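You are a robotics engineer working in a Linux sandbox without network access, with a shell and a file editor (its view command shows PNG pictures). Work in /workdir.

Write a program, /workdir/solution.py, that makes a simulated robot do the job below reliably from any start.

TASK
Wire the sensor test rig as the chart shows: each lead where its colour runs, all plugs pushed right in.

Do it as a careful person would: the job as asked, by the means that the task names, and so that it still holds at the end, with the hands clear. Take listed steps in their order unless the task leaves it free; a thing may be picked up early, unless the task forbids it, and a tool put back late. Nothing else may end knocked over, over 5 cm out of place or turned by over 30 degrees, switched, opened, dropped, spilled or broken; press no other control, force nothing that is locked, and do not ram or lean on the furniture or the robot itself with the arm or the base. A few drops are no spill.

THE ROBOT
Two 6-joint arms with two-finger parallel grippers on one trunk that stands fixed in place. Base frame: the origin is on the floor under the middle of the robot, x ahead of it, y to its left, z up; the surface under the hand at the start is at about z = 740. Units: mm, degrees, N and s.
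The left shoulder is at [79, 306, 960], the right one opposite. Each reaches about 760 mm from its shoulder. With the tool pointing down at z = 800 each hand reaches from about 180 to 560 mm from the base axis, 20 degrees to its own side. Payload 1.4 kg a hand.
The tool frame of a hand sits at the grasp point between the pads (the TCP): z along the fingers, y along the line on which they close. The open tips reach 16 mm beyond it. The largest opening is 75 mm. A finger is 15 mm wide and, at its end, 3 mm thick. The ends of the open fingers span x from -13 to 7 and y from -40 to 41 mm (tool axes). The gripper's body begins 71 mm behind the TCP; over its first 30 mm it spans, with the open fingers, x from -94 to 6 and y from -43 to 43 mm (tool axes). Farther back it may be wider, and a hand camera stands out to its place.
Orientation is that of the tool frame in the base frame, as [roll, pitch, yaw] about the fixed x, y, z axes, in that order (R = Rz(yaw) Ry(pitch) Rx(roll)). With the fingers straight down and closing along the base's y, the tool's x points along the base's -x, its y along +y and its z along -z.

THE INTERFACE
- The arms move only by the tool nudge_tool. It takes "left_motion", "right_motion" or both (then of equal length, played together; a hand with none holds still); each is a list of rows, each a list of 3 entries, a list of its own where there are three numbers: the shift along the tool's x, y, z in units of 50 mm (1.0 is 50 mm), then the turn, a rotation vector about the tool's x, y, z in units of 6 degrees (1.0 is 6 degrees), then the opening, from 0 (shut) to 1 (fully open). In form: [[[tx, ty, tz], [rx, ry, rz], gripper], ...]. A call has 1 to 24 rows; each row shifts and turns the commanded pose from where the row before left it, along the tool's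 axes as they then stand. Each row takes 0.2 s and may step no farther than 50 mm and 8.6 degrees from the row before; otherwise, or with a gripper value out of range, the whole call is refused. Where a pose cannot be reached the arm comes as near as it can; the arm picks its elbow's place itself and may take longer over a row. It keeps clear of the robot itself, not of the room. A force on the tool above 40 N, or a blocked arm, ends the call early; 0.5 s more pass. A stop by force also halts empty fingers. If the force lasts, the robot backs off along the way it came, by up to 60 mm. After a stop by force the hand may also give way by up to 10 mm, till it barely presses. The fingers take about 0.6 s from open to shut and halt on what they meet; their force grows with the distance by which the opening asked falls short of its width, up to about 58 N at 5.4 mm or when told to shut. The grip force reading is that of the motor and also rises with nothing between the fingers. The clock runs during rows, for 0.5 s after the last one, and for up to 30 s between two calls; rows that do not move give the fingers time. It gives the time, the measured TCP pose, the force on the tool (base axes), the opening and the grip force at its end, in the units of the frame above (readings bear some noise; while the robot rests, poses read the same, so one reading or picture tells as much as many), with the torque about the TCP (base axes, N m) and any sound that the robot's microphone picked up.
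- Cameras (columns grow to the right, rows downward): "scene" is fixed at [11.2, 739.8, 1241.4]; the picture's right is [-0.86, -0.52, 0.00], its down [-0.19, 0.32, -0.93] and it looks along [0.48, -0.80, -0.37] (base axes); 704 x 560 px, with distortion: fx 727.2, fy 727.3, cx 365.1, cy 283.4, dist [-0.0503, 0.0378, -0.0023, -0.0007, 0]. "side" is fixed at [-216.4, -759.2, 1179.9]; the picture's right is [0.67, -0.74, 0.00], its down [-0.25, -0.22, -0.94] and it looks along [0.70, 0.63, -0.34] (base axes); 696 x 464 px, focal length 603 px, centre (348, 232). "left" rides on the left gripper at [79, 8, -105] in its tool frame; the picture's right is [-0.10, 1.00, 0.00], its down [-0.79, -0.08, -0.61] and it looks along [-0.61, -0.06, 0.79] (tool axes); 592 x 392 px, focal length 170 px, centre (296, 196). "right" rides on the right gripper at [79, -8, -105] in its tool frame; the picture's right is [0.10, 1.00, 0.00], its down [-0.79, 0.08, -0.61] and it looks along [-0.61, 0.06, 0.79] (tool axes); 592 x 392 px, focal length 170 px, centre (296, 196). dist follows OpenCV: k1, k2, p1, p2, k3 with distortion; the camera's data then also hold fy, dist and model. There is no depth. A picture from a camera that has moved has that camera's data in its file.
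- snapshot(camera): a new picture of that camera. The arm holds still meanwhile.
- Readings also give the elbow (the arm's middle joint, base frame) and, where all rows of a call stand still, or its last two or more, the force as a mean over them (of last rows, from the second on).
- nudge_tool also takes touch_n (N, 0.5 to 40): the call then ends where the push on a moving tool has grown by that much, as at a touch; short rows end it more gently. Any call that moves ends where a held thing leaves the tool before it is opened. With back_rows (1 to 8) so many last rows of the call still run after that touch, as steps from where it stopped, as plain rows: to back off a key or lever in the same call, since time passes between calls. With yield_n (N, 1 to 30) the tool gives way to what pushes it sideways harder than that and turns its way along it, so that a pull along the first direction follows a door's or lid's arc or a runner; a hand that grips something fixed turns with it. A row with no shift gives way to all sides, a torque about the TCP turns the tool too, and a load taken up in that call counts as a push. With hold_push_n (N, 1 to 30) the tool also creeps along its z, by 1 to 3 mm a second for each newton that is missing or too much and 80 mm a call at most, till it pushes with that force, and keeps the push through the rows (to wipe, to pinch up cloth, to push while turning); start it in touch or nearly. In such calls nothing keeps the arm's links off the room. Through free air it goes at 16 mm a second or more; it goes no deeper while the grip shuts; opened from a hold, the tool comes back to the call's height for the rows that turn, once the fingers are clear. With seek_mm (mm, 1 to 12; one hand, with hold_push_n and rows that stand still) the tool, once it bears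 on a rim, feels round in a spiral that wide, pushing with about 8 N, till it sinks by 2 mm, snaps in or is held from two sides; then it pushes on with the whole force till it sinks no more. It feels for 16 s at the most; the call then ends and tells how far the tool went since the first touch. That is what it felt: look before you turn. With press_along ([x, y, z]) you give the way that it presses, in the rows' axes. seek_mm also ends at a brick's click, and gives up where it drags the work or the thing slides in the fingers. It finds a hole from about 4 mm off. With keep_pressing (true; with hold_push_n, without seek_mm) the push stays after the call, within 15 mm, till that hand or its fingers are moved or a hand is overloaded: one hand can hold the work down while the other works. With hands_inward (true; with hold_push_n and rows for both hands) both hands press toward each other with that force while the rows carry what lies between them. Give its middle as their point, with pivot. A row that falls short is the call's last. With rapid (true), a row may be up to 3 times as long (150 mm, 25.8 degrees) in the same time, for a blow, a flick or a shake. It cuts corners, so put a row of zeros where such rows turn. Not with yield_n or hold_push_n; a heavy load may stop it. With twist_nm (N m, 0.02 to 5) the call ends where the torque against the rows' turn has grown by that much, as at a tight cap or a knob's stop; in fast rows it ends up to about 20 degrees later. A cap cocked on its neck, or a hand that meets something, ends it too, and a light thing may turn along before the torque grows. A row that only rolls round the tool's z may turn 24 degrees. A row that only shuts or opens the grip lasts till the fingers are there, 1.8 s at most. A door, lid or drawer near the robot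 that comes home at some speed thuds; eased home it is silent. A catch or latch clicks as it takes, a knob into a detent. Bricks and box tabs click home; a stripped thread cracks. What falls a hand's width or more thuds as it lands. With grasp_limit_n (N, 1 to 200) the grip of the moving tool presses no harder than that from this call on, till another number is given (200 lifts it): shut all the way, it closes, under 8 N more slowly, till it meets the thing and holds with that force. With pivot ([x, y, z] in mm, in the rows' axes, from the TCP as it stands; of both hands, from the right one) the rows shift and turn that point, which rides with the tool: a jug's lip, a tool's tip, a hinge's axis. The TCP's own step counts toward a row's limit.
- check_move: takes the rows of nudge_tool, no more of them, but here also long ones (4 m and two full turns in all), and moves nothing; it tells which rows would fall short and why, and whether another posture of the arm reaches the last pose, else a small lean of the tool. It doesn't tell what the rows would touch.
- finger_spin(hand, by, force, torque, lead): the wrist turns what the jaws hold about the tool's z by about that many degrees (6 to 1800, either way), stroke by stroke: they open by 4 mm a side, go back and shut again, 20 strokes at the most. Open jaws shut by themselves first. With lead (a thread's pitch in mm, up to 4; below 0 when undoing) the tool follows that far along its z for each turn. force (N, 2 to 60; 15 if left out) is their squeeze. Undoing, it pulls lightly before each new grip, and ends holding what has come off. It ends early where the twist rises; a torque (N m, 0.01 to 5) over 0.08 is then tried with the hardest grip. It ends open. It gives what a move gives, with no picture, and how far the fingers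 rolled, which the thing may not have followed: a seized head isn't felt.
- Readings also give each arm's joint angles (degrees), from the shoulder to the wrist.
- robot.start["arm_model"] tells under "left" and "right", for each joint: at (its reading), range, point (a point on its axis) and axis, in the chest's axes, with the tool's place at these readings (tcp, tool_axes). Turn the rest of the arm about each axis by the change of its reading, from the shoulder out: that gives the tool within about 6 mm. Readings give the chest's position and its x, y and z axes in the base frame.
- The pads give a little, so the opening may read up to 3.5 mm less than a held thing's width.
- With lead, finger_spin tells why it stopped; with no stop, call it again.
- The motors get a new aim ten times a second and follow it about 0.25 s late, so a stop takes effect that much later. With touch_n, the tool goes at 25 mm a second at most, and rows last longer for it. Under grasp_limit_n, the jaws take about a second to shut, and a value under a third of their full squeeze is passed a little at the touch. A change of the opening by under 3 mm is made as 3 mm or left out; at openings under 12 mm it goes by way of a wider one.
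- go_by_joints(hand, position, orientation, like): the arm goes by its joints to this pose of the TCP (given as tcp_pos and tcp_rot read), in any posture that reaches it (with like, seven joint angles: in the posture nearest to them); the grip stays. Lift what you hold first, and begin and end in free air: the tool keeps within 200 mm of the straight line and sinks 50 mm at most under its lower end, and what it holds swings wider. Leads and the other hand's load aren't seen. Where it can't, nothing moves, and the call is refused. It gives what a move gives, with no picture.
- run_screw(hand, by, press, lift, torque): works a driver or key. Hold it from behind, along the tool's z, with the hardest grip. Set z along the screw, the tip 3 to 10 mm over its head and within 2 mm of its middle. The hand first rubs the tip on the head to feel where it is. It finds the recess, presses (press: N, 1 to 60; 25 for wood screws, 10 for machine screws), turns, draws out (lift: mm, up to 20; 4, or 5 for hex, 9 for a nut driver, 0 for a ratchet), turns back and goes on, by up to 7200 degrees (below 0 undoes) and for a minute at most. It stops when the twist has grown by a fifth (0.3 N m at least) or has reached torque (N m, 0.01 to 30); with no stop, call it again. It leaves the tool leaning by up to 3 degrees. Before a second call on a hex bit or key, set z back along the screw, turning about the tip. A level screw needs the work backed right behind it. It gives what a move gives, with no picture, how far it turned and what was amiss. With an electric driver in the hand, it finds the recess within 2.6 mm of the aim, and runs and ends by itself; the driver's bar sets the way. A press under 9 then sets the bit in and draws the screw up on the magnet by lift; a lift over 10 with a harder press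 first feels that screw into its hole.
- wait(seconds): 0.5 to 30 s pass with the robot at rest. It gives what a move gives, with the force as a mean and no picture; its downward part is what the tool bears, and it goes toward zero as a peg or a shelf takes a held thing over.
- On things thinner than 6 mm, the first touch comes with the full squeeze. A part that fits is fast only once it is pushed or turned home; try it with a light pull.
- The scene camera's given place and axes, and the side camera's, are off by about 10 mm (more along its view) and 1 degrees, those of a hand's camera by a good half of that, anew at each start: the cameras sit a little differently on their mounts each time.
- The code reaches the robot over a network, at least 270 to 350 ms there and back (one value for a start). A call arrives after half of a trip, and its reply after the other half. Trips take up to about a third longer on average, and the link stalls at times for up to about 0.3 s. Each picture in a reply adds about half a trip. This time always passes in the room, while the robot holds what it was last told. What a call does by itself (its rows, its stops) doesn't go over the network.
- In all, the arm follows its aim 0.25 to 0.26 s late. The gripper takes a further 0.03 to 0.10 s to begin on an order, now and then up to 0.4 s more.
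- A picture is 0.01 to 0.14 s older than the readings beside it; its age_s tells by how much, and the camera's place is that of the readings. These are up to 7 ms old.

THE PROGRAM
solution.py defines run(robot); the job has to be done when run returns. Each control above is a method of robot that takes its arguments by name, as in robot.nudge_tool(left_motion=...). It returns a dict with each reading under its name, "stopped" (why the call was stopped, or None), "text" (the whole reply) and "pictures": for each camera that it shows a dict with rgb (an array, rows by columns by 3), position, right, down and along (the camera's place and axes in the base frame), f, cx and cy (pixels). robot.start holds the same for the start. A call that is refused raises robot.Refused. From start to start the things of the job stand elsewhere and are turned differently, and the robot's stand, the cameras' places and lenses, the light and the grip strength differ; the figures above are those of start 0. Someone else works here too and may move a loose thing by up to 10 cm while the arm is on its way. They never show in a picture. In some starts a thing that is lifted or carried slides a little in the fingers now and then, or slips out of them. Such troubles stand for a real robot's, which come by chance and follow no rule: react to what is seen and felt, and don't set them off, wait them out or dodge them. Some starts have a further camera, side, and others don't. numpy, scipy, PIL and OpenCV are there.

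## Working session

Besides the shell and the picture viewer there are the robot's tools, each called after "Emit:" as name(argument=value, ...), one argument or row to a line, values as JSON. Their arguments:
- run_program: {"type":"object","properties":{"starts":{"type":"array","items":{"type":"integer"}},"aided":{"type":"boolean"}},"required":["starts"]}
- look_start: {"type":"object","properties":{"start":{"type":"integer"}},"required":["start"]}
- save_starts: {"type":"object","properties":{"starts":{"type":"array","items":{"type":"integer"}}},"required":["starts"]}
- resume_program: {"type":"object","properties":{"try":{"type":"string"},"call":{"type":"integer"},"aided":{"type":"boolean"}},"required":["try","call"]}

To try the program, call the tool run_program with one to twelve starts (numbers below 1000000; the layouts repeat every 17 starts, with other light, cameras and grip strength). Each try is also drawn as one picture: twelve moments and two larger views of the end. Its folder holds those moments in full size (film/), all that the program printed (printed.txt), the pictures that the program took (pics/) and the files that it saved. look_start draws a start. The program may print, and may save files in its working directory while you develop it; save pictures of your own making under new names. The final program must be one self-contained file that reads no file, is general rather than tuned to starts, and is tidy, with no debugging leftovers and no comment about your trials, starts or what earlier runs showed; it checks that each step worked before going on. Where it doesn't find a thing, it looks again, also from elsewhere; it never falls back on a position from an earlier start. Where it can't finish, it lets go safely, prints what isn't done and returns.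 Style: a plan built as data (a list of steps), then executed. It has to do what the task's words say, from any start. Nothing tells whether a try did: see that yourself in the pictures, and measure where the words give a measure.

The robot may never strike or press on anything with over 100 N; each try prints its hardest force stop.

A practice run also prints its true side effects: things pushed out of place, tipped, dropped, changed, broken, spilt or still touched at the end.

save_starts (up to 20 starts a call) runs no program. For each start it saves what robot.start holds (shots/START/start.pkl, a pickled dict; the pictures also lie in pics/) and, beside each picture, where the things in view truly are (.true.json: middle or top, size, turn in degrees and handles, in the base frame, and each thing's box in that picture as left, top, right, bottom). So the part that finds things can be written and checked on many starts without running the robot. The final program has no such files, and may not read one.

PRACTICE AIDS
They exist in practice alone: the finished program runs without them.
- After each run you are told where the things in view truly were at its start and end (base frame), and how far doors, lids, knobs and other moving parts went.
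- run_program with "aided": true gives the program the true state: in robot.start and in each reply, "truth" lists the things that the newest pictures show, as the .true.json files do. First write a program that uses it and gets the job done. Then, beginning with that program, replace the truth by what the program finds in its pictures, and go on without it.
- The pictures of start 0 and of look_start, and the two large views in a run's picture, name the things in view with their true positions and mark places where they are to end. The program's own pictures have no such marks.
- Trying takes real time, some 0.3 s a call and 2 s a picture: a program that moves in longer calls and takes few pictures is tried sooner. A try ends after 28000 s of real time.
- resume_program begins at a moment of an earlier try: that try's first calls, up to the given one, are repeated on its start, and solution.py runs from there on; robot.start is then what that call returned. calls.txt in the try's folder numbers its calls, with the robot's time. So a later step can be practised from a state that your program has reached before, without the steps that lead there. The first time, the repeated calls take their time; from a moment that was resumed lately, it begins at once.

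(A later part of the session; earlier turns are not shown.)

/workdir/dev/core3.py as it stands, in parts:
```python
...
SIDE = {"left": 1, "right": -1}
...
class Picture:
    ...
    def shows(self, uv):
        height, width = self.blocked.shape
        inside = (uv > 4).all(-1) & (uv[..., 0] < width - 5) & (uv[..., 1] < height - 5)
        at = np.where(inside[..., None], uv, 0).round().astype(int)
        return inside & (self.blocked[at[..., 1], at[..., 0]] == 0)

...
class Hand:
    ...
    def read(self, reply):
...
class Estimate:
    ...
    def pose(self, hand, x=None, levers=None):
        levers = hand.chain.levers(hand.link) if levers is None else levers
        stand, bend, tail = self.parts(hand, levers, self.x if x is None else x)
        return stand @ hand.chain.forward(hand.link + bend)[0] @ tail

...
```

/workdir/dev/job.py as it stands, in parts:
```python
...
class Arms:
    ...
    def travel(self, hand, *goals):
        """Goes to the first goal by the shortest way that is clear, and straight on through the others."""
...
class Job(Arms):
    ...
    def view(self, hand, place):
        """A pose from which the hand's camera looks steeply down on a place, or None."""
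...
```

```bash
cd /workdir/dev && cat plugs.py && cat job.py
```

```text
def prism(start, end, radius):
    angles = np.arange(8) * np.pi / 4
    return np.array([(x, radius * np.cos(a), radius * np.sin(a)) for x in (start, end) for a in angles])


PLUG = [block((-13.6, -6.4, -6.3), (13.6, 6.4, 6.3)), prism(-24, -14, 4.0), prism(-30, -24, 2.2)]


def likeness(picture, colour):
    """How much each pixel looks like a lead of that colour, from 0 to 1."""
    r, g, b = np.moveaxis(picture.rgb + 3, 2, 0)
    if colour == "red":
        value = np.minimum(r - g, r - 2 * g + b) / r / 0.76
    elif colour == "blue":
        value = (b - r) / b / 0.72
    elif colour == "yellow":
        value = np.minimum(((g - b) / g - 0.15) / 0.65, (g / r - 0.55) / 0.15)
    else:
        bright = picture.rgb.max(2)
        ground = cv2.blur(cv2.dilate(cv2.blur(picture.rgb.min(2), (5, 5)), np.ones((31, 31))), (15, 15)).clip(90, 175)
        value = (ground - bright) / (ground - 40)
    return np.clip(value, 0, 1)


class Outline:
    """Lays the outline of a plug over the part of a picture round a given place."""
    ZOOM = 4

    def __init__(self, picture, like, place):
        self.picture = picture
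        half = int(np.clip(42 * picture.f / max((place - picture.pose[:3, 3]) @ picture.pose[:3, 2], 60), 12, 70))
        self.corner = picture.project(place) - half
        steps = np.arange(2 * half * self.ZOOM) / self.ZOOM
        uv = self.corner + np.stack(np.meshgrid(steps, steps), -1)
        self.clear = picture.shows(uv)
        self.like = picture.sample(uv, like)
        sharp = self.like - cv2.GaussianBlur(self.like, (0, 0), 1.3 * self.ZOOM)
        self.votes = ((0.5 * (self.like - 0.55) + 4 * sharp) * self.clear).astype(np.float32)
        self.ends = np.cumsum([len(part) for part in PLUG])[:-1]

    def mask(self, pose):
        mask = np.zeros(self.votes.shape, np.uint8)
        corners = (self.picture.project(apply(pose, np.concatenate(PLUG))) - self.corner) * self.ZOOM * 16
        for part in np.split(corners.round().astype(np.int32), self.ends):
            cv2.fillConvexPoly(mask, cv2.convexHull(part), 1, shift=4)
        return mask

    def score(self, pose):
        mask = self.mask(pose)
        return cv2.mean(self.votes, mask)[0] * cv2.countNonZero(mask) / self.ZOOM ** 2

    def climb(self, pose, moves, steps, cost=0.0):
        """Pattern search over moves, given in the plug's own axes as rows of mm and degrees."""
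        moves = np.array(moves, float)
        value = lambda v: self.score(pose @ nudge(v @ moves)) - cost * v @ v
        v = np.zeros(len(moves))
        best = value(v)
        for step in steps:
            for _ in range(8):
                before = best
                for change in np.r_[np.eye(len(v)), -np.eye(len(v))] * step:
                    tried = value(v + change)
                    if tried > best:
                        best, v = tried, v + change
                if best == before:
                    break
        return best, pose @ nudge(v @ moves)

    def quality(self, pose):
        """Likeness inside the outline less that round it; 0 where too little of it shows."""
        mask = self.mask(pose)
        depth = (cv2.distanceTransform(mask, cv2.DIST_L2, 3) - cv2.distanceTransform(1 - mask, cv2.DIST_L2, 3)) / self.ZOOM
        core, rim = (depth > 1) & self.clear, (depth < -1) & (depth > -3) & self.clear
        if core.sum() <= 0.4 * (depth > 1).sum() or not rim.any():
            return 0.0
        return np.percentile(self.like[core], 15) - np.median(self.like[rim])


ON_BOARD = [(1, 0, 0, 0, 0, 0), (0, 1, 0, 0, 0, 0), (0, 0, 0, 0, 0, 4)]


def floor_at(place):
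    near, far, half = BOARD
    return 0.0 if near < place[0] < far and abs(place[1]) < half else TABLE_Z


def lying_plugs(picture, colour):
    """The poses of the plugs of one colour that a picture shows lying flat, the clearest first."""
    like, eye = likeness(picture, colour), picture.pose[:3, 3]
    grid = np.moveaxis(np.mgrid[-330:130:2.0, -520:520:2.0, 6.5:7], 0, -1)[:, :, 0]
    uv, ray = picture.project(grid), grid - eye
    seen = (picture.shows(uv) & (ray @ picture.pose[:3, 2] > 50) & (unit(ray)[..., 2] < -0.36)
            & (np.linalg.norm(ray, axis=-1) < 360))
    thick = cv2.GaussianBlur(picture.sample(uv, like) * seen, (0, 0), 2.5)
    peaks = (thick == cv2.dilate(thick, np.ones((11, 11)))) & (thick > 0.55)
    found = []
    for place in grid[peaks][np.argsort(-thick[peaks])][:14]:
        place = place + (place - eye) * floor_at(place) / (place - eye)[2]
        outline = Outline(picture, like, place)
        rough = [outline.climb(frame(place, turn(Z, yaw)), ON_BOARD[:2], (3,)) for yaw in range(0, 360, 30)]
        rough.sort(key=lambda fit: -fit[0])
        pose = max((outline.climb(pose, ON_BOARD, (2, 1, 0.5, 0.25)) for _, pose in rough[:3]), key=lambda f: f[0])[1]
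        found.append((outline.quality(pose), pose))
    poses = [pose for quality, pose in sorted(found, key=lambda fit: -fit[0]) if quality > 0.33]
    return [pose for k, pose in enumerate(poses) if all(apart(pose, other) > 14 for other in poses[:k])]


def nose_line(picture, plug):
    """How far (mm) a held plug's upper front edge lies off its expected line of sight, or None."""
    points = apply(plug, [(13.6, y, 6.3) for y in (-3, -1.5, 0, 1.5, 3)])
    ray = points[2] - picture.pose[:3, 3]
    across = unit(np.cross(ray, plug[:3, 1]))
    step = np.tile(np.subtract(COLOURS["board"], COLOURS["black"]), (5, 1))
    found, pixels, normals = picture.find_edges(points, plug[:3, 1], across, step, 7)
    offsets = ((pixels - picture.project(points)) * normals).sum(1)[found]
    if len(offsets) < 4 or np.ptp(offsets) > 1.2:
        return None
    return np.median(offsets) * (ray @ picture.pose[:3, 2]) / picture.f


class Trouble(Exception):
    """A step did not go as it should."""


def at(x, y, z, yaw=0.0, tilt=TILT):
    return frame((x, y, z), hand_axes(yaw, tilt))


def shifted(T, x=0.0, y=0.0, z=0.0):
    return frame((x, y, z)) @ T


def grip(tilt):
    """The hand's pose in a plug's frame; an upright hand stands farther back, to keep off the box."""
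    return at(-9 - 0.5 * np.clip(TILT - tilt, 0, 10) * (tilt > 15), 0, 10.3, tilt=tilt)


def plate_room(pose):
    """How far the camera of a hand at this pose (base frame) keeps off the plate that carries the arms."""
    x, _, z = apply(pose, (79, 0, -105))
    return np.hypot(max(x - 165, 0), max(z - 837, 0)) - 28


def hand_points(hand, opening):
    hulls = finger_hulls(opening)[:4] + [block((-94, -43, -101), (6, 43, -71)), block((-94, -55, -150), (6, 55, -101)),
                                         hand.mount[:3, 3] + block((-20,) * 3, (20,) * 3)]
    if hand.held is not None:
        hulls.append(apply(hand.held, block((-24, -6.5, -6.5), (29, 6.5, 6.5))))
    return np.concatenate([(t * hull[:, None] + (1 - t) * hull[None]).reshape(-1, 3)
                           for hull in hulls for t in (0.17, 0.33, 0.5)])


class Arms:
    """Moves the hands in the rig's frame and keeps the estimate up to date from their pictures."""
    LANE = (-125, 85)

    def __init__(self, robot):
        self.robot, self.rig = robot, Estimate()
        self.hands = {name: Hand(name, robot.start) for name in SIDE}
        self.seated, self.out, self.heard = {}, None, ""

    def send(self, hand, aims=(), step=30, still=0):
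        rows = []
        for aim in aims:
            move = inverse(hand.aim) @ aim
            shift, spin = move[:3, 3], rotvec(move[:3, :3])
            n = int(max(1, np.ceil(np.linalg.norm(shift) / step), np.ceil(np.degrees(np.linalg.norm(spin)) / 7)))
            rows += [(rot(-spin * k / n) @ shift / n / 50, np.degrees(spin) / n / 6) for k in range(n)]
            hand.aim = aim
        rows += [(np.zeros(3), np.zeros(3))] * still
        rows = [[shift.tolist(), spin.tolist(), min(1.0, hand.opening / 75)] for shift, spin in rows]
        for k in range(0, len(rows), 24):
            reply = self.robot.nudge_tool(**{hand.name + "_motion": rows[k:k + 24]})
            self.heard += str(reply.get("heard") or "")
            for each in self.hands.values():
                each.read(reply)
            if reply["stopped"]:
                hand.aim, hand.heading = hand.read_pose, np.zeros(6)
                return reply["stopped"]

    def set_opening(self, hand, opening):
        hand.opening = opening
        self.send(hand, still=2)

    def go(self, hand, *goals, step=30):
        """Moves through the goals, leading each joint by its friction."""
        q, aims = hand.link, []
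        lag = hand.command() - q
        for goal in goals:
            want = self.rig.joints(hand, goal, q)[0]
            heading = np.where(np.abs(want - q) > 0.02, np.sign(want - q), hand.heading)
            lag = lag + (heading - hand.heading) / 2 * hand.SLACK
            if np.abs(want - q).max() < 12:
                aims.append(hand.chain.forward(q + lag)[0])
            aims.append(hand.chain.forward(want + lag)[0])
            q, hand.heading = want, heading
        stopped = self.send(hand, aims, step)
        if stopped:
            raise Trouble(f"the {hand.name} hand was stopped: {stopped}")

    def settle(self, hand, goal, tolerance, tries=4):
        for left in range(tries, -1, -1):
            miss = np.abs(difference(goal, self.rig.pose(hand)))
            if (miss[:3] < tolerance).all() and np.degrees(miss[3:]).max() < 1.2:
                return True
            if left:
                self.go(hand, goal, step=10)
        return False

    def reaches(self, hand, *poses, bend=42):
        """Whether the arm gets there with its elbow still bent and its camera off the robot's own plate."""
        for pose in poses:
            q, miss = self.rig.joints(hand, pose, hand.EASY)
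            room = np.minimum(q - hand.chain.low, hand.chain.high - q)
            if miss > 0.5 or q[2] < bend or room.min() < 4 or plate_room(hand.chain.forward(q)[0]) < 5:
                return False
        return True

    def solids(self):
        boxes = [(self.rig.box(name), (-50, -box["half"], 0), (50, box["half"], BOX_TOP)) for name, box in BOXES.items()]
        sensor = (self.rig.box("cradle"), (-35, -35, BOX_TOP), (35, 35, BOX_TOP + 14))
        plugs = [(self.rig.socket(*socket), (-40, -7, -7), (0, 7, 7)) for socket in self.seated]
        return boxes + plugs + [sensor, (np.eye(4), (51, -222, 0), (66, 222, 45))]

    def clearance(self, points):
        chart = (np.eye(4), (110, -260, -20), (250, 260, 300))
        gaps = []
        for pose, low, high in self.solids() + [chart]:
            local = apply(inverse(pose), points)
            gaps.append(np.linalg.norm(local - np.clip(local, low, high), axis=1).min())
        return min(gaps)

    def travel(self, hand, *goals):
        """Goes to the first goal by the shortest way that is clear, and straight on through the others."""
        if self.out is not hand:
            self.park()
        self.out = hand
        here, goal = self.rig.pose(hand), goals[0]
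        points = hand_points(hand, max(hand.opening, hand.width))
        raised = lambda T, z: shifted(T, z=max(0, z - T[2, 3]))
        lane = lambda T: shifted(raised(T, self.LANE[1]), x=min(0, self.LANE[0] - T[0, 3]))
        ways = [[], [raised(here, self.LANE[1])], [lane(here)], [lane(here), lane(goal)], [raised(here, 150)],
                [raised(here, 150), raised(goal, 150)]]
        ends = [self.clearance(apply(T, points)) for T in (here, goal)]

        def clear(way):
            for A, B in zip([here] + way, way + [goal]):
                move = difference(B, A)
                for t in np.linspace(0, 1, 3 + int(apart(A, B) / 15))[1:-1]:
                    T = frame(A[:3, 3] + t * move[:3], rot(t * move[3:]) @ A[:3, :3])
                    need = min(22, ends[0] - 1 + 0.1 * apart(T, here), ends[1] - 1 + 0.1 * apart(T, goal))
                    low = T[2, 3] < 60 and min(apart(T, here), apart(T, goal)) > 45
                    if low or self.clearance(apply(T, points)) < need:
                        return False
            return True

        if hand.held is not None and apart(here, goal) > 90:
            ways = ways[2:]
        self.go(hand, *next(filter(clear, ways), ways[-1]), *goals, step=40 if hand.held is None else 25)

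    def park(self):
        hand, self.out = self.out, None
        if hand is not None:
            here = self.rig.pose(hand)
            self.go(hand, shifted(here, x=-20, z=max(0, 160 - here[2, 3])), step=40)
            self.send(hand, [at(300, 430 * SIDE[hand.name], 990, tilt=25)], step=45)

    def look(self, hand):
        """Takes a picture with the hand's camera and corrects the estimate by it."""
        data = self.robot.snapshot(camera=hand.name)["pictures"][hand.name]
        return self.learn(hand, data)

    def learn(self, hand, data):
        picture = Picture(data, self.rig.pose(hand) @ hand.mount)
        picture.cover(finger_hulls(hand.width), 2, hand.mount)
        picture.fingers = picture.blocked.copy()
        if hand.held is not None:
            picture.cover([apply(hand.held, block((-50, -8, -12), (29, 8, 8)))], 2, hand.mount)
        picture.cover([apply(self.rig.socket(*socket), block((-38, -6.5, -6.5), (0, 6.5, 6.5)))
                       for socket in self.seated], 1)
        picture.whiten()
        picture.located = self.rig.update(hand, picture)
        picture.blocked = picture.fingers.copy()
        picture.cover([apply(pose, block(low, high)) for pose, low, high in self.solids()], 1)
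        return picture


class Job(Arms):
    """The steps of the plan."""
    OPEN, ATTEMPTS = 29, 8

    def __init__(self, robot):
        super().__init__(robot)
        self.lying = {colour: [] for colour in LEADS}

    # ---- finding things

    def survey(self):
        """Finds each camera's place on its hand, the rig and the leads."""
        for name, hand in self.hands.items():
            hand.opening = self.OPEN
            self.send(hand, [at(300, 430 * SIDE[name], 990, tilt=25)], step=45)
        for name, hand in self.hands.items():
            shots = [(Picture(self.robot.start["pictures"][name], None), self.robot.start[name + "_gripper_width"])]
            nominal = hand.mount
            for x, y, z, tilt in ((310, 130, 930, 25), (330, 40, 920, 15), (300, 230, 940, 30), (380, 100, 930, 10)):
                self.send(hand, [at(x, y * SIDE[name], z, tilt=tilt)], step=45)
                data = self.robot.snapshot(camera=name)["pictures"][name]
                shots.append((Picture(data, None), hand.width))
                hand.mount = nominal
                hand.mount, quality = fit_mount(hand, shots)[:2]
                if quality > 0.5 and self.learn(hand, data).located:
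                    break
            else:
                raise Trouble(f"the {name} hand's camera doesn't find the rig")
            self.out = hand
            self.travel(hand, self.view(hand, (0, 300 * SIDE[name])) if self.view(hand, (0, 300 * SIDE[name])) is not None else self.rig.pose(hand))
            picture = self.look(hand)
            for colour in LEADS:
                self.lying[colour] += lying_plugs(picture, colour)
            if name == "left":
                self.park()

    def view(self, hand, place):
        """A pose from which the hand's camera looks steeply down on a place, or None."""
        points = hand_points(hand, self.OPEN)
        for back, height in ((45, 85), (60, 135), (110, 135)):
            for aside in (0, 40, 90):
                pose = at(place[0] - back, place[1] + aside * SIDE[hand.name], height, tilt=20)
                if self.clearance(apply(pose, points)) > 20 and self.reaches(hand, pose, bend=30):
                    return pose

    def hands_for(self, place):
        """Both hands, first the one that is out unless the place is well on the other's side."""
        y = place[1] + self.rig.x[1]
        return sorted(self.hands.values(), key=lambda hand: -SIDE[hand.name] * y - 60 * (hand is self.out))

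    def find(self, colour):
        """A loose plug of that colour: looks where one was last seen, then all over the board."""
        known = sorted((pose[:2, 3] for pose in self.lying[colour]), key=lambda place: abs(place[1]))
        sweep = [(x, y) for y in (330, 170, 0, -170, -330) for x in (-170, -20 if abs(y) > 250 else -90)]
        sweep.sort(key=lambda place: abs(place[1] - known[0][1]) if known else 0)
        for place in known + sweep:
            views = ((hand, self.view(hand, place)) for hand in self.hands_for(place))
            hand, pose = next((each for each in views if each[1] is not None), (None, None))
            if hand is None:
                continue
            hand.opening = self.OPEN
            if hand is not self.out or apart(pose, self.rig.pose(hand)) > 15:
                self.travel(hand, pose)
            picture = self.look(hand)
            plugs = lying_plugs(picture, colour) if picture.located else []
            if plugs:
                self.lying[colour] = sorted(plugs[:2], key=lambda pose: abs(pose[1, 3]))
                return self.lying[colour][0]
        raise Trouble(f"no loose {colour} plug is to be seen")

    # ---- choosing how

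    def socket_tilt(self, hand, socket):
        """The tilt of the grip with which this hand can serve the socket, or None."""
        for tilt in (TILT, 26, 21):
            poses = [self.rig.socket(*socket) @ frame((x, 0, 0)) @ grip(tilt) for x in (-42, -14)]
            if self.reaches(hand, *poses):
                return tilt

    def grasp(self, hand, plug, tilt, flip=0):
        """The hand's pose for taking a lying plug, leaning away from what stands near, or None."""
        points = hand_points(hand, self.OPEN)
        hold = frame((0, 0, 0), turn(Z, flip)) @ grip(tilt)
        leans = [(roll, skew) for roll in (0, -8, 8, -15, 15) for skew in (0, -10, 10, -20, 20)]
        for roll, skew in sorted(leans, key=lambda lean: abs(lean[0]) + 1.3 * abs(lean[1])):
            pose = plug @ frame((0, 0, 0.22 * abs(roll)), turn(Z, skew) @ turn(X, roll)) @ hold
            poses = pose, shifted(pose, z=22)
            if min(self.clearance(apply(T, points)) for T in poses) > 9 and self.reaches(hand, *poses):
                return pose, inverse(hold)

    def choose(self, plug, socket):
        """Hand, tilt and flip for taking the plug, and whether that grip serves the socket."""
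        hands = self.hands_for(plug[:3, 3])
        for hand in hands:
            tilt = self.socket_tilt(hand, socket)
            if tilt and self.grasp(hand, plug, tilt):
                return hand, tilt, 0, True
        for tilt, flip in ((21, 0), (0, 0), (0, 180), (21, 180), (-20, 0), (-20, 180)):
            for hand in hands:
                if self.grasp(hand, plug, tilt, flip):
                    return hand, tilt, flip, False
        raise Trouble("no hand gets at the plug")

    def cord_room(self, picture):
        """A function that tells for points on the board how far off the nearest cord lies."""
        near, far, half = BOARD
        grid = np.moveaxis(np.mgrid[near:far:2.0, -half:half:2.0, 2:3], 0, -1)[:, :, 0]
        uv = picture.project(grid)
        leads = np.max([likeness(picture, colour) for colour in LEADS], 0)
        cords = picture.sample(uv, cv2.morphologyEx(leads, cv2.MORPH_TOPHAT, np.ones((15, 15)))) > 0.3
        room = 2 * cv2.distanceTransform(cords.astype(np.uint8) ^ 1, cv2.DIST_L2, 3) * np.where(picture.shows(uv), 1, 0.4)
        return lambda points: room[tuple(((points[:, :2] - (near, -half)) / 2).astype(int).clip(0, np.subtract(room.shape, 1)).T)]

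    def free_spot(self, hand, colour, socket, picture):
        """Where to lay the held plug so that it can be taken for the socket: off the cords, in reach."""
        takers = [(each, tilt) for each in self.hands.values() if (tilt := self.socket_tilt(each, socket))]
        anchors = [self.rig.socket(*each)[:3, 3] for each, lead in self.seated.items() if lead == colour]
        room, hold, spots = self.cord_room(picture), inverse(hand.held), []
        for x, y, yaw in np.mgrid[-200:-75:10, -300:301:12, -60:61:15].reshape(3, -1).T:
            plug = frame((x, y, 6.5), turn(Z, yaw))
            crowded = np.maximum(0, (10, 26, 24, 12) - room(apply(plug, np.outer((-35, -12, 0, 22), X)))).sum()
            stretched = sum(max(0, np.linalg.norm(plug[:3, 3] - anchor) - 360) for anchor in anchors)
            cramped = max(0, 12 - plate_room(shifted(plug @ grip(21), *self.rig.x[:3])))
            aside = 0.8 * abs(yaw) + 0.25 * abs(y + self.rig.x[1]) + 0.2 * abs(x + 135)
            spots.append((6 * crowded + stretched + 15 * cramped + aside, plug))
        points, fitting = hand_points(hand, self.OPEN), []
        for _, plug in sorted(spots, key=lambda spot: spot[0])[:1200]:
            if self.clearance(apply(plug @ hold, points)) > 14 and self.reaches(hand, plug @ hold):
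                fitting.append(plug)
                if any(self.reaches(each, shifted(plug, x=-5) @ grip(tilt), bend=52) for each, tilt in takers):
                    return plug
        if not fitting:
            raise Trouble("there is no place to lay the plug")
        return fitting[0]

    # ---- handling

    def pick(self, hand, colour, plug, tilt, flip):
        hand.opening = self.OPEN
        pose = self.grasp(hand, plug, tilt, flip)[0]
        self.travel(hand, pose @ frame((0, 0, -8)) @ inverse(pose) @ shifted(pose, z=24))
        for _ in range(3):
            picture = self.look(hand)
            seen = [each for each in lying_plugs(picture, colour) if apart(each, plug) < 25]
            way = seen and picture.located and self.grasp(hand, seen[0], tilt, flip)
            if not way:
                raise Trouble(f"the {colour} plug isn't where it was")
            plug, (pose, held) = seen[0], way
            if apart(self.rig.pose(hand), shifted(pose, z=22)) < 14:
                break
            self.travel(hand, shifted(pose, z=22))
        self.settle(hand, shifted(pose, z=14), 2.5, tries=2)
        self.go(hand, shifted(pose, z=2), step=8)
        self.settle(hand, pose, (2.0, 2.0, 1.2), tries=3)
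        self.set_opening(hand, 0)
        if not 10 < hand.width < 14.5:
            raise Trouble(f"the fingers didn't shut on the {colour} plug")
        held[[0, 2], 3] = apply(inverse(self.rig.pose(hand)), plug[:3, 3])[[0, 2]]
        hand.held = held
        self.lying[colour] = [each for each in self.lying[colour] if apart(each, plug) > 25]
        self.go(hand, shifted(pose, z=45), step=12)
        self.check_hold(hand)
        hand.nose = nose_line(self.look(hand), self.rig.pose(hand) @ hand.held)

    def check_hold(self, hand):
        if not 9.5 < hand.width < 15:
            hand.held = None
            raise Trouble("the plug slipped out of the fingers")

    def lay_down(self, hand, colour, socket):
        middle = np.clip(-self.rig.x[1] + 40 * SIDE[hand.name], -200, 200)
        self.travel(hand, at(-135, middle, 140, tilt=12))
        self.check_hold(hand)
        plug = self.free_spot(hand, colour, socket, self.look(hand))
        pose = plug @ inverse(hand.held)
        self.travel(hand, shifted(pose, z=30))
        self.lying[colour].append(plug)
        self.check_hold(hand)
        self.look(hand)
        self.go(hand, shifted(pose, z=4), step=10)
        self.settle(hand, shifted(pose, z=0.5), (8, 8, 1.5), tries=2)
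        self.let_go(hand)

    def let_go(self, hand):
        self.set_opening(hand, 24)
        hand.held = None
        self.go(hand, shifted(self.rig.pose(hand), x=-4, z=45), step=12)

    def tip(self, hand, socket):
        """The pin's tip in the socket's frame: x is how deep it is in."""
        return apply(inverse(self.rig.socket(*socket)) @ self.rig.pose(hand) @ hand.held, 29 * X)

    def on_axis(self, hand, socket, depth, up=0.0):
        return self.rig.socket(*socket) @ frame((depth - 29, 0, up)) @ inverse(hand.held)

    def line_up(self, hand, socket):
        self.go(hand, self.on_axis(hand, socket, -9), step=12)
        self.look(hand)
        for depth in (-6.5, -5, -4, -3, -3, -3):
            self.go(hand, self.on_axis(hand, socket, depth), step=6)
            if np.abs(self.tip(hand, socket)[1:]).max() < 0.7:
                break

    def press(self, hand, socket, lag, depth, force):
        """Aims at a depth and bends each joint's aim so that the pin is pushed straight ahead with that force."""
        now = self.rig.joints(hand, self.on_axis(hand, socket, self.tip(hand, socket)[0]))[0]
        lag += 0.6 * (now - hand.link)
        want = self.rig.joints(hand, self.on_axis(hand, socket, depth))[0]
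        T, points, axes = hand.chain.forward(hand.q)
        torque = np.cross(axes, apply(T @ hand.held, 29 * X) - points) @ (T @ hand.held)[:3, 0] * force / 1000
        self.send(hand, [hand.chain.forward(want + lag + np.degrees(torque / hand.STIFFNESS))[0]], step=6, still=1)

    def relax(self, hand):
        self.send(hand, [hand.read_pose], step=15)
        hand.heading = np.zeros(6)

    def enter(self, hand, socket):
        """Feeds the pin gently into the hole; gives the joints' lag if it went in."""
        self.go(hand, self.on_axis(hand, socket, -1), step=6)
        lag = hand.command() - hand.link
        for depth, force in ((3, 1), (7, 4), (8, 6)):
            self.press(hand, socket, lag, depth, force)
        self.look(hand)
        return lag if self.tip(hand, socket)[0] > 4 else None

    def push_home(self, hand, socket, lag):
        self.heard = ""
        for force in (10, 14, 17, 20, 24, 28):
            self.press(hand, socket, lag, min(15, self.tip(hand, socket)[0] + 2), force)
            if "snap" in self.heard or "click" in self.heard:
                break
        self.rig.loosen(socket[0])
        self.relax(hand)
        return "snap" in self.heard or "click" in self.heard

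    def insert(self, hand, socket):
        self.travel(hand, self.on_axis(hand, socket, -22, up=42))
        self.check_hold(hand)
        self.look(hand)
        start = hand.held
        for y, z in ((0, 0), (0, -2), (0, 2), (2, 0), (-2, 0)):
            hand.held = start @ frame((0, y, z))
            self.line_up(hand, socket)
            self.check_hold(hand)
            lag = self.enter(hand, socket)
            if lag is not None and self.push_home(hand, socket, lag):
                return True
            self.relax(hand)
            self.check_hold(hand)
            self.go(hand, self.on_axis(hand, socket, -8), step=5)
            if lag is not None:
                break
        self.go(hand, self.on_axis(hand, socket, -15, up=42), step=12)
        return False

    def standing_out(self, picture, colour, socket):
        """How far the plug stands out of the socket beyond home (mm), or None where none is seen."""
        home = self.rig.socket(*socket) @ frame((-14, 0, 0))
        picture.blocked = picture.fingers
        outline = Outline(picture, likeness(picture, colour), home[:3, 3])
        pose = outline.climb(home, [X.tolist() + [0] * 3, (0, 0.3, 0, 0, 0, 0)], (3, 1, 0.5))[1]
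        self.last_quality = outline.quality(pose)
        return -(inverse(home) @ pose)[0, 3] if self.last_quality > 0.1 else None

    def connect(self, colour, box, label):
        """Puts a loose plug of that colour into the socket and pushes it home."""
        socket, trouble = (box, label), None
        for _ in range(self.ATTEMPTS):
            try:
                plug = self.find(colour)
                hand, tilt, flip, direct = self.choose(plug, socket)
                self.pick(hand, colour, plug, tilt, flip)
                if direct and self.insert(hand, socket):
                    self.seated[socket] = colour
                    self.let_go(hand)
                    self.standing_out(self.look(hand), colour, socket)
                    return
                self.lay_down(hand, colour, socket)
            except Trouble as error:
                trouble = error
                self.recover(colour, socket, error)
        raise Trouble(f"{colour} is not in {box} {label}: {trouble}")

    def recover(self, colour, socket, error):
        hand = self.out
        try:
            if hand.held is None:
                self.set_opening(hand, self.OPEN)
            here = self.rig.pose(hand)
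            self.go(hand, shifted(here, z=max(5, 75 - here[2, 3])), step=15)
            if hand.held is not None:
                self.lay_down(hand, colour, socket)
        except Trouble:
            pass


LEADS = {
    "black": (("supply", "0V"), ("cradle", "0V")),
    "yellow": (("cradle", "+3V"), ("meter", "OUT")),
    "blue": (("cradle", "WAKE"), ("supply", "WAKE")),
    "red": (("supply", "+3V"), ("meter", "IN")),
}
PLAN = [("survey",)] + [("connect", colour, *socket) for colour, ends in LEADS.items() for socket in ends] + [("park",)]


def run(robot):
    job = Job(robot)
    for name, *arguments in PLAN:
        try:
            getattr(job, name)(*arguments)
        except Trouble as error:
            print("not done:", error)
```

```bash
cd /workdir/dev && cat devlog.py devhook.py build.sh mock.py; ls /workdir /workdir/runs
```

```text
# ---- development logging (not part of the final program)
import pickle as _pickle, traceback as _tb, time as _time
np.set_printoptions(suppress=True, linewidth=220, precision=1)
_LOG, _NOTES = [], open("notes.txt", "w")


def note(*a):
    print(*a, file=_NOTES, flush=True)


class _Spy:
    def __init__(self, robot):
        self._r, self.start, self.Refused, self.truth = robot, robot.start, robot.Refused, {}
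        self.calls = 0
        _LOG.append(("start", {}, dict(robot.start)))
        self.all_truth = robot.start.get("truth")

    def __getattr__(self, name):
        def call(**kw):
            reply = getattr(self._r, name)(**kw)
            self.calls += 1
            _LOG.append((name, kw, dict(reply)))
            if name == "snapshot":
                self.all_truth = reply.get("truth")
            elif reply.get("stopped") or "hold_push_n" in kw:
                note("   #%d" % self.calls, name, {k: v for k, v in kw.items() if "motion" not in k}, "stopped:", reply.get("stopped"), "|",
                     " ".join(l for l in reply["text"].split("\n") if not l.startswith(("left_", "right_", "chest", "clock")))[:600])
            return reply
        return call


_run = run


def run(robot):
    try:
        _run(_Spy(robot))
    except Exception:
        note(_tb.format_exc())
        print("CRASH", _tb.format_exc()[-300:])
    _pickle.dump(_LOG, open("log.pkl", "wb"))


def _wrap(cls, name, after):
    f = getattr(cls, name)
    def g(self, *a, **k):
        before = (self.rig.pose(a[0]), _time.process_time()) if a and isinstance(a[0], Hand) else (None, _time.process_time())
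        try:
            r = f(self, *a, **k)
        except Trouble as e:
            if name in ("connect", "survey"): note("!!!", name, e)
            raise
        after(self, r, before, *a, **k)
        return r
    setattr(cls, name, g)

def _n(self): return "#%d" % self.robot.calls
def _f(v): return "[" + " ".join("%.1f" % x for x in np.ravel(v)) + "]"
_RIG = []
def _truth(self):
    T = self.robot.all_truth or []
    for t in list(self.robot.start.get("truth") or []) + list(T):
        if t["name"] == "grey parts board" and not _RIG:
            R = turn(Z, (t["yaw"] + 45) % 90 - 45); _RIG.append(inverse(frame(np.array(t["centre"][:2] + [751.]) + 95 * R[:, 0], R)))
    return [(t["name"], apply(_RIG[0], t["centre"]), t.get("yaw"), t.get("tilt")) for t in T] if _RIG else []

def _learn(self, p, before, hand, data):
    T = self.rig.pose(hand); d = difference(T, before[0]); extra = ""
    _LOG[-1][1].update(pose=T, mount=hand.mount, width=hand.width, x=self.rig.x.copy(), held=hand.held, seated=dict(self.seated), hand=hand.name)
    if hand.held is not None:
        P = T @ hand.held
        nl = nose_line(p, P); extra = "nose %s" % (None if nl is None else round(float(nl), 2))
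        plugs = [t for t in _truth(self) if "plug" in t[0]]
        if plugs:
            t = min(plugs, key=lambda t: np.linalg.norm(t[1] - P[:3, 3]))
            extra += " true-held %s yaw %s tilt %s" % (_f(t[1] - apply(P, 2.3 * X)), t[2], t[3])
    note(_n(self), "look", hand.name, "" if p.located else "LOST", "%.2f %.0f" % (p.fit["share"], p.fit["score"]), _f(d[:3]), _f(np.degrees(d[3:])), extra)
_wrap(Arms, "learn", _learn)

def _go(self, r, before, hand, *goals, **k):
    T = self.rig.pose(hand); d = difference(T, goals[-1])
    note(_n(self), "  go", hand.name, len(goals), _f(T[:3, 3]), "err", _f(d[:3]), "%.1f" % np.degrees(np.linalg.norm(d[3:])), "F", _f(hand.force), "w", hand.width, "BIG" if np.linalg.norm(d[:3]) > 12 else "")
_wrap(Arms, "go", _go)
_wrap(Job, "press", lambda self, r, b, hand, socket, lag, depth, force: note(_n(self), "  press", force, "tip", _f(self.tip(hand, socket)), _f(np.degrees(difference(self.rig.pose(hand), self.on_axis(hand, socket, 0))[3:])), "F", _f(hand.force), "w", hand.width, self.heard[-20:] if force >= 10 else ""))
_wrap(Job, "enter", lambda self, r, b, hand, socket: note(_n(self), "ENTER", socket, "in" if r is not None else "MISS", _f(self.tip(hand, socket)), "elbow %.0f" % hand.q[2]))
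_wrap(Job, "push_home", lambda self, r, b, hand, socket, lag: note(_n(self), "HOME" if r else "NOSNAP", socket))
_wrap(Job, "find", lambda self, r, b, colour: note(_n(self), "FIND", colour, [(_f(T[:3, 3]), round(yaw_of(T))) for T in self.lying[colour]], "true", [(_f(t[1]), t[2], t[3]) for t in _truth(self) if t[0] == colour + " test plug"]))
_wrap(Job, "choose", lambda self, r, b, plug, socket: note(_n(self), "CHOOSE", r[0].name, r[1:], "cpu %.1f" % (_time.process_time() - b[1])))
_wrap(Job, "pick", lambda self, r, b, hand, *a: note(_n(self), "PICKED", _f(inverse(hand.held)[:3, 3])))
_wrap(Job, "free_spot", lambda self, r, b, *a: note(_n(self), "SPOT", None if r is None else (_f(r[:3, 3]), round(yaw_of(r))), "cpu %.1f" % (_time.process_time() - b[1])))
_wrap(Job, "standing_out", lambda self, r, b, p, colour, socket: note(_n(self), "SEATED", colour, socket, r, "q %.2f" % self.last_quality, "clock", _LOG[-2][2].get("clock")))
_wrap(Job, "survey", lambda self, r, b: note(_n(self), "SURVEY", _f(self.rig.x[:4]), {c: [_f(T[:2, 3]) for T in v] for c, v in self.lying.items()}))
_rec = Job.recover
def _recover(self, colour, socket, error):
    note(_n(self), "TROUBLE", error); return _rec(self, colour, socket, error)
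Job.recover = _recover
_fm = fit_mount
def fit_mount(*a):
    r = _fm(*a); note("mount %.2f" % r[1], _f(r[2])); return r
#!/bin/sh
cd /workdir/dev; cat core3.py plugs.py job.py > prog.py; cat prog.py devlog.py devhook.py > ../solution.py; python3 -m py_compile ../solution.py
import prog as P, pickle, sys, time
from prog import *
lay={0:(460,-160),1:(463,-175),2:(460,-10),3:(510,40),4:(461,-93),5:(409,-22),7:(410,-160),8:(558,-72),9:(410,-110),11:(460,-47),16:(510,-60),55:(397,-22)}
class Fake:
    Refused=RuntimeError
    def __init__(s,k):
        s.start=pickle.load(open('../shots/2/start.pkl','rb'));s.h={n:Hand(n,s.start) for n in SIDE};s.reply=dict(s.start);s.t=0;s.calls=0;s.bad=[];s.minc=99
    def nudge_tool(s,**kw):
        (k,rows),=kw.items();n=k.split('_')[0];h=s.h[n];s.t+=0.95+0.2*len(rows);s.calls+=1
        pts=hand_points(s.job.hands[n],max(12,rows[0][2]*75))
        for sh,sp,g in rows:
            assert np.linalg.norm(sh)<=1 and np.linalg.norm(sp)*6<=8.6
            h.aim=h.aim@frame(np.array(sh)*50,rot(np.radians(np.array(sp)*6)));h.q,m=h.chain.solve(h.aim,h.q)
            T=h.chain.forward(h.q)[0];c=apply(T,(79,0,-105))
            if m>1: s.bad.append(('reach',s.calls,round(m)))
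            if c[0]<193 and c[2]<865: s.bad.append(('plate',s.calls))
            G=shifted(T,*-s.job.rig.x[:3]);cl=s.job.clearance(apply(G,pts))
            if cl<5 and not(-100<G[0,3]<-60 and abs(G[1,3])<200): s.bad.append(('hit',s.calls,round(cl),G[:3,3].round().tolist()))
        s.reply.update({n+'_tcp_pos':T[:3,3],n+'_tcp_rot':Rotation.from_matrix(T[:3,:3]).as_euler('xyz',degrees=True),n+'_joint angles':np.insert(h.q,2,0),n+'_gripper_width':max(12,g*75),'stopped':None})
        return s.reply
Hand.SLACK=Hand.SLACK*0;Hand.PLAY=Hand.PLAY*0
for k in ([int(a) for a in sys.argv[1:]] or lay):
    r=Fake(k);J=Job(r);r.job=J;J.rig.x[:]=0;J.rig.x[:3]=*lay[k],751
    loose={c:[frame((15,y,6.5)) for y in ys] for c,ys in dict(red=(375,335),black=(295,255),yellow=(-255,-295),blue=(-335,-375)).items()}
    J.lying={c:list(v) for c,v in loose.items()};log=[]
    def look(hand):
        r.t+=0.7;p=Picture(dict(rgb=np.full((392,592,3),160,np.uint8),f=170,cx=296,cy=196),J.rig.pose(hand)@hand.mount);p.cover(finger_hulls(hand.width),2,hand.mount);p.located=True;p.fingers=p.blocked;return p
    J.look=look
    P.lying_plugs=lambda p,c:[T for T in loose[c] if p.shows(p.project(T[:3,3][None]))[0] and apart(T,p.pose)<360]
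    J.enter=lambda h,s:(J.go(h,J.on_axis(h,s,15)),1)[1];J.push_home=lambda *a:True;J.standing_out=lambda *a:0
    pk,ld=J.pick,J.lay_down
    def pick(h,c,plug,t,f): pk(h,c,plug,t,f);loose[c]=[T for T in loose[c] if apart(T,plug)>10];log.append('%s%s%d'%(c[:3],h.name[0].upper(),t))
    def lay_down(h,c,s): ld(h,c,s);loose[c].append(J.lying[c][-1]);log.append('lay(%d,%d,%d)'%(*loose[c][-1][:2,3],yaw_of(loose[c][-1])))
    rec=J.recover
    J.pick,J.lay_down,J.recover=pick,lay_down,lambda c,s,e:(log.append('!'+str(e)),rec(c,s,e))
    for n,h in J.hands.items(): J.send(h,[at(300,430*SIDE[n],990,tilt=25)])
    t0=time.time()
    for name,*a in PLAN[1:]:
        try: getattr(J,name)(*a)
        except Trouble as e: log.append('FAIL '+str(e))
    print(k,' '.join(log),'| t %.0f calls %d cpu %.0f'%(r.t,r.calls,time.time()-t0),r.bad[:6],flush=True)
/workdir:
__pycache__
dev
pics
runs
shots
solution.py
start0
summ.py

/workdir/runs:
002_start2
003_start16
003_start2
003_start4
004_start2
005_start2
006_start5
007_start5
```

```bash
cd /workdir/dev && python3 - <<'E'
s=open('job.py').read()
s=s.replace('''            self.travel(hand, self.view(hand, (0, 300 * SIDE[name])) if self.view(hand, (0, 300 * SIDE[name])) is not None else self.rig.pose(hand))
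''','''            pose = self.view(hand, (0, 300 * SIDE[name]))
            if pose is not None:
                self.travel(hand, pose)
''')
s=s.replace('''room = 2 * cv2.distanceTransform(cords.astype(np.uint8) ^ 1, cv2.DIST_L2, 3) * np.where(picture.shows(uv), 1, 0.4)''','''room = 2 * cv2.distanceTransform(cords.astype(np.uint8) ^ 1, cv2.DIST_L2, 3).clip(0, 100)
        room *= np.where(picture.shows(uv), 1, 0.4)''')
open('job.py','w').write(s)
E
./build.sh
```

```text
(no output)
```

Emit:
run_program(
  starts=[2,1],
  aided=true,
)

```text
start 2: the program ran to its end; ended at 676 s after 437 calls; force stops 0; side effects: none; picture: runs/008_start2/film.png
truly, at the start (base frame, mm): red test lead middle [332.0, 345.0, 754.0]; red test plug middle [477.0, 365.0, 757.0], turned 90.0 degrees; red test plug middle [477.0, 325.0, 757.0], turned 90.0 degrees; black test lead middle [332.0, 265.0, 754.0]; black test plug middle [477.0, 285.0, 757.0], turned 90.0 degrees; black test plug middle [477.0, 245.0, 757.0], turned 90.0 degrees; yellow test lead middle [333.0, -285.0, 754.0]; yellow test plug middle [478.0, -265.0, 757.0], turned 90.0 degrees; yellow test plug middle [478.0, -305.0, 757.0], turned 90.0 degrees; blue test lead middle [332.0, -365.0, 754.0]; blue test plug middle [478.0, -345.0, 757.0], turned 90.0 degrees; blue test plug middle [478.0, -385.0, 757.0], turned 90.0 degrees; sensor cradle middle [460.0, -155.0, 800.0], turned -90.0 degrees; current meter middle [460.0, -10.0, 793.0], turned -90.0 degrees; grey parts board middle [365.0, -10.0, 768.0], turned -90.0 degrees; bench supply middle [460.0, 135.0, 793.0], turned -90.0 degrees
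truly, at the end (base frame, mm): red test lead middle [266.0, 69.0, 765.0]; red test plug middle [401.0, 10.0, 783.0], turned 90.0 degrees; red test plug middle [401.0, 96.0, 783.0], turned 90.0 degrees; black test lead middle [301.0, -8.0, 763.0]; black test plug middle [400.0, -154.0, 783.0], turned 89.0 degrees; black test plug middle [401.0, 136.0, 783.0], turned 91.0 degrees; yellow test lead middle [269.0, -95.0, 763.0]; yellow test plug middle [401.0, -114.0, 783.0], turned 89.0 degrees; yellow test plug middle [401.0, -30.0, 783.0], turned 90.0 degrees; blue test lead middle [311.0, -10.0, 773.0]; blue test plug middle [400.0, -193.0, 783.0], turned 89.0 degrees; blue test plug middle [401.0, 176.0, 783.0], turned 91.0 degrees; sensor cradle middle [463.0, -154.0, 800.0], turned -90.0 degrees; bench supply middle [464.0, 136.0, 793.0], turned -90.0 degrees

start 1: the program ran to its end; ended at 898 s after 506 calls; force stops 0; side effects: none; picture: runs/008_start1/film.png
truly, at the start (base frame, mm): red test lead middle [330.0, 179.0, 754.0]; red test plug middle [475.0, 200.0, 757.0], turned 91.0 degrees; red test plug middle [475.0, 160.0, 757.0], turned 91.0 degrees; black test lead middle [331.0, 98.0, 754.0]; black test plug middle [476.0, 120.0, 757.0], turned 91.0 degrees; black test plug middle [476.0, 80.0, 757.0], turned 91.0 degrees; yellow test lead middle [339.0, -452.0, 754.0]; yellow test plug middle [483.0, -430.0, 757.0], turned 91.0 degrees; yellow test plug middle [484.0, -470.0, 757.0], turned 91.0 degrees; blue test lead middle [340.0, -532.0, 754.0]; blue test plug middle [485.0, -510.0, 757.0], turned 91.0 degrees; blue test plug middle [485.0, -550.0, 757.0], turned 91.0 degrees; sensor cradle middle [464.0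, -320.0, 800.0], turned -89.0 degrees
truly, at the end (base frame, mm): red test lead middle [283.0, -74.0, 765.0]; red test plug middle [402.0, -155.0, 783.0], turned 90.0 degrees; red test plug middle [401.0, -71.0, 783.0], turned 91.0 degrees; black test lead middle [304.0, 69.0, 757.0]; black test plug middle [475.0, 121.0, 757.0], turned 93.0 degrees; black test plug middle [400.0, -31.0, 783.0], turned 91.0 degrees; yellow test lead middle [323.0, -194.0, 757.0]; yellow test plug middle [356.0, 30.0, 763.0], turned 162.0 degrees; yellow test plug middle [431.0, -409.0, 757.0], turned 32.0 degrees; blue test lead middle [315.0, -176.0, 771.0]; blue test plug middle [404.0, -360.0, 783.0], turned 90.0 degrees; blue test plug middle [400.0, 9.0, 783.0], turned 91.0 degrees; sensor cradle middle [467.0, -319.0, 800.0], turned -89.0 degrees; grey parts board middle [369.0, -176.0, 768.0], turned -89.0 degrees; current meter middle [465.0, -175.0, 793.0], turned -89.0 degrees
not done: black is not in cradle 0V: the black plug isn't where it was
not done: yellow is not in cradle +3V: the yellow plug isn't where it was
not done: yellow is not in meter OUT: the yellow plug isn't where it was
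```

```bash
cd /workdir/runs && grep -E "SURVEY|mount|FIND|CHOOSE|SPOT|ENTER|HOME|NOSNAP|SEATED|TROUBLE|LOST|BIG|!!!|stopped" 008_start2/notes.txt | cut -c1-200
```

```text
mount 0.76 [5.7 -6.9 4.6 0.3 -0.3 -0.4 -0.5]
mount 0.74 [0.1 -1.6 -1.7 0.9 -0.2 0.4 -0.5]
#12 SURVEY [445.9 -8.5 752.5 -0.6] {'black': ['[13.8 255.0]', '[13.6 294.9]'], 'yellow': ['[14.0 -295.2]', '[15.8 -254.2]'], 'blue': ['[13.0 -334.5]', '[13.8 -374.5]'], 'red': ['[14.8 335.0]', '[15.2 
#16 FIND black [('[13.8 255.0 6.5]', 1), ('[13.0 293.2 6.5]', -2)] true [('[17.0 295.0 6.0]', 90.0, 90), ('[17.0 255.0 6.0]', 90.0, 90)]
#16 CHOOSE left (31.0, 0, True) cpu 0.0
#41 ENTER ('supply', '0V') in [5.1 -0.1 -0.4] elbow 131
#45 HOME ('supply', '0V')
#48 SEATED black ('supply', '0V') -0.4999999999999929 q 0.32 clock 70.2
#50 FIND black [('[13.8 295.0 6.5]', 0)] true [('[17.0 295.0 6.0]', 90.0, 90), ('[-62.0 145.0 32.0]', 90.0, 90)]
#50 CHOOSE left (31.0, 0, True) cpu 0.0
#73 ENTER ('cradle', '0V') MISS [0.5 -2.1 -1.9] elbow 51
#86 ENTER ('cradle', '0V') in [6.8 0.2 -1.6] elbow 50
#90 HOME ('cradle', '0V')
#93 SEATED black ('cradle', '0V') -3.000000000000007 q 0.49 clock 138.1
#94   go left 1 [-91.7 -144.0 182.0] err [1.9 -5.2 22.0] 2.8 F [-0.3 3.2 0.0] w 23.9 BIG
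#97 FIND yellow [('[14.2 -255.5 6.5]', 0), ('[13.8 -294.5 6.5]', 1)] true [('[18.0 -255.0 6.0]', 90.0, 90), ('[18.0 -295.0 6.0]', 90.0, 90)]
#97 CHOOSE right (31.0, 0, True) cpu 0.0
#115 ENTER ('cradle', '+3V') in [4.1 0.2 -0.6] elbow 131
   #118 nudge_tool {} stopped: stopped in row 6 (right hand): the arm was blocked; the commanded pose is now the measured one | right joints allow a turn about the tool's z of: [80.0, -160.0] heard: s
#119 HOME ('cradle', '+3V')
#122 SEATED yellow ('cradle', '+3V') -0.0 q 0.65 clock 183.5
#124 FIND yellow [('[14.0 -295.8 6.5]', -1)] true [('[-61.0 -105.0 32.0]', 90.0, 90), ('[18.0 -295.0 6.0]', 90.0, 90)]
#124 CHOOSE right (31.0, 0, True) cpu 0.0
#145 ENTER ('meter', 'OUT') MISS [-1.2 -1.1 -2.2] elbow 116
#157 ENTER ('meter', 'OUT') in [6.5 -0.4 -0.9] elbow 115
#161 HOME ('meter', 'OUT')
#164 SEATED yellow ('meter', 'OUT') -0.5 q 0.78 clock 246.1
#166 FIND blue [('[13.2 -334.8 6.5]', 0), ('[13.5 -374.0 6.5]', 0)] true [('[18.0 -335.0 6.0]', 90.0, 90), ('[17.0 -375.0 6.0]', 90.0, 90)]
#166 CHOOSE right (31.0, 0, True) cpu 0.0
#189 ENTER ('cradle', 'WAKE') in [7.3 -0.2 1.0] elbow 141
   #191 nudge_tool {} stopped: stopped in row 8 (right hand): the arm was blocked; the commanded pose is now the measured one | right joints allow a turn about the tool's z of: [100.0, -150.0] heard: 
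#192 HOME ('cradle', 'WAKE')
#195 SEATED blue ('cradle', 'WAKE') -2.500000000000007 q 0.81 clock 292.7
#197 FIND blue [('[13.2 -374.8 6.5]', 0)] true [('[-61.0 -185.0 32.0]', 90.0, 90), ('[18.0 -375.0 6.0]', 90.0, 90)]
#197 CHOOSE right (21, 0, False) cpu 0.4
#207 SPOT ('[-110.0 12.0 6.5]', 0) cpu 0.8
#215 FIND blue [('[-103.2 11.1 6.5]', 38)] true [('[-61.0 -185.0 32.0]', 90.0, 90), ('[-102.0 12.0 7.0]', 125.0, 86)]
#215 CHOOSE left (31.0, 0, True) cpu 0.0
#239 ENTER ('supply', 'WAKE') in [9.8 -0.0 1.1] elbow 135
   #243 nudge_tool {} stopped: stopped in row 6 (left hand): the arm was blocked; the commanded pose is now the measured one | left joints allow a turn about the tool's z of: [150.0, -90.0] stops so f
   #244 nudge_tool {} stopped: stopped in row 24 (left hand): the arm was blocked; the commanded pose is now the measured one | left joints allow a turn about the tool's z of: [150.0, -90.0] stops so 
   #245 nudge_tool {} stopped: stopped in row 24 (left hand): the arm was blocked; the commanded pose is now the measured one | left joints allow a turn about the tool's z of: [150.0, -90.0] stops so 
#246 NOSNAP ('supply', 'WAKE')
#248   go left 1 [-82.8 182.3 42.0] err [11.8 -2.4 -0.2] 2.3 F [7.6 -2.2 -7.5] w 12.0 BIG
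#251 SPOT ('[-100.0 60.0 6.5]', 0) cpu 0.7
#259 FIND blue [('[-98.2 58.4 6.5]', 27)] true [('[-61.0 -184.0 32.0]', 89.0, 90), ('[-96.0 60.0 7.0]', 117.0, 89)]
#259 CHOOSE left (31.0, 0, True) cpu 0.0
#283 ENTER ('supply', 'WAKE') in [7.0 0.1 -0.6] elbow 135
   #286 nudge_tool {} stopped: stopped in row 6 (left hand): the arm was blocked; the commanded pose is now the measured one | left joints allow a turn about the tool's z of: [150.0, -90.0] stops so f
   #287 nudge_tool {} stopped: stopped in row 24 (left hand): the arm was blocked; the commanded pose is now the measured one | left joints allow a turn about the tool's z of: [150.0, -90.0] stops so 
   #288 nudge_tool {} stopped: stopped in row 24 (left hand): the arm was blocked; the commanded pose is now the measured one | left joints allow a turn about the tool's z of: [150.0, -90.0] stops so 
   #289 nudge_tool {} stopped: stopped in row 24 (left hand): the arm was blocked; the commanded pose is now the measured one | left joints allow a turn about the tool's z of: [150.0, -90.0] stops so 
#290 NOSNAP ('supply', 'WAKE')
#295 SPOT ('[-100.0 72.0 6.5]', 0) cpu 0.9
#303 FIND blue [('[-92.0 70.0 6.5]', 30)] true [('[-60.0 -184.0 32.0]', 89.0, 90), ('[-91.0 72.0 7.0]', 121.0, 90)]
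#303 CHOOSE left (31.0, 0, True) cpu 0.0
#322 ENTER ('supply', 'WAKE') in [8.5 -0.4 0.1] elbow 135
#326 HOME ('supply', 'WAKE')
#328   go left 1 [-64.3 187.3 93.9] err [10.5 -2.2 6.5] 3.5 F [0.4 1.8 -4.1] w 24.1 BIG
#329 SEATED blue ('supply', 'WAKE') -2.5 q 0.68 clock 520.6
#331 FIND red [('[14.0 334.2 6.5]', 0), ('[13.2 374.2 6.5]', 1)] true [('[17.0 375.0 6.0]', 90.0, 90), ('[18.0 335.0 6.0]', 90.0, 90)]
#331 CHOOSE left (31.0, 0, True) cpu 0.0
#352 ENTER ('supply', '+3V') MISS [-0.3 0.1 -0.4] elbow 124
#365 ENTER ('supply', '+3V') MISS [2.7 -0.1 -1.4] elbow 124
#376 ENTER ('supply', '+3V') MISS [-1.4 -0.1 -1.7] elbow 125
#388 ENTER ('supply', '+3V') MISS [0.2 1.4 -0.3] elbow 124
#400 ENTER ('supply', '+3V') in [6.2 -2.1 0.4] elbow 125
#404 HOME ('supply', '+3V')
#407 SEATED red ('supply', '+3V') 2.5 q 0.59 clock 628.9
#408   go left 2 [-34.1 366.9 94.3] err [-2.4 -7.4 9.3] 2.1 F [-7.0 -1.0 -0.1] w 28.9 BIG
#409 FIND red [('[13.2 373.0 6.5]', 13)] true [('[16.0 375.0 6.0]', 103.0, 90), ('[-59.0 106.0 32.0]', 90.0, 90)]
#409 CHOOSE left (31.0, 0, True) cpu 0.0
#429 ENTER ('meter', 'IN') in [7.2 -0.4 1.3] elbow 105
#432 HOME ('meter', 'IN')
#435 SEATED red ('meter', 'IN') -2.0 q 0.58 clock 671.5
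```

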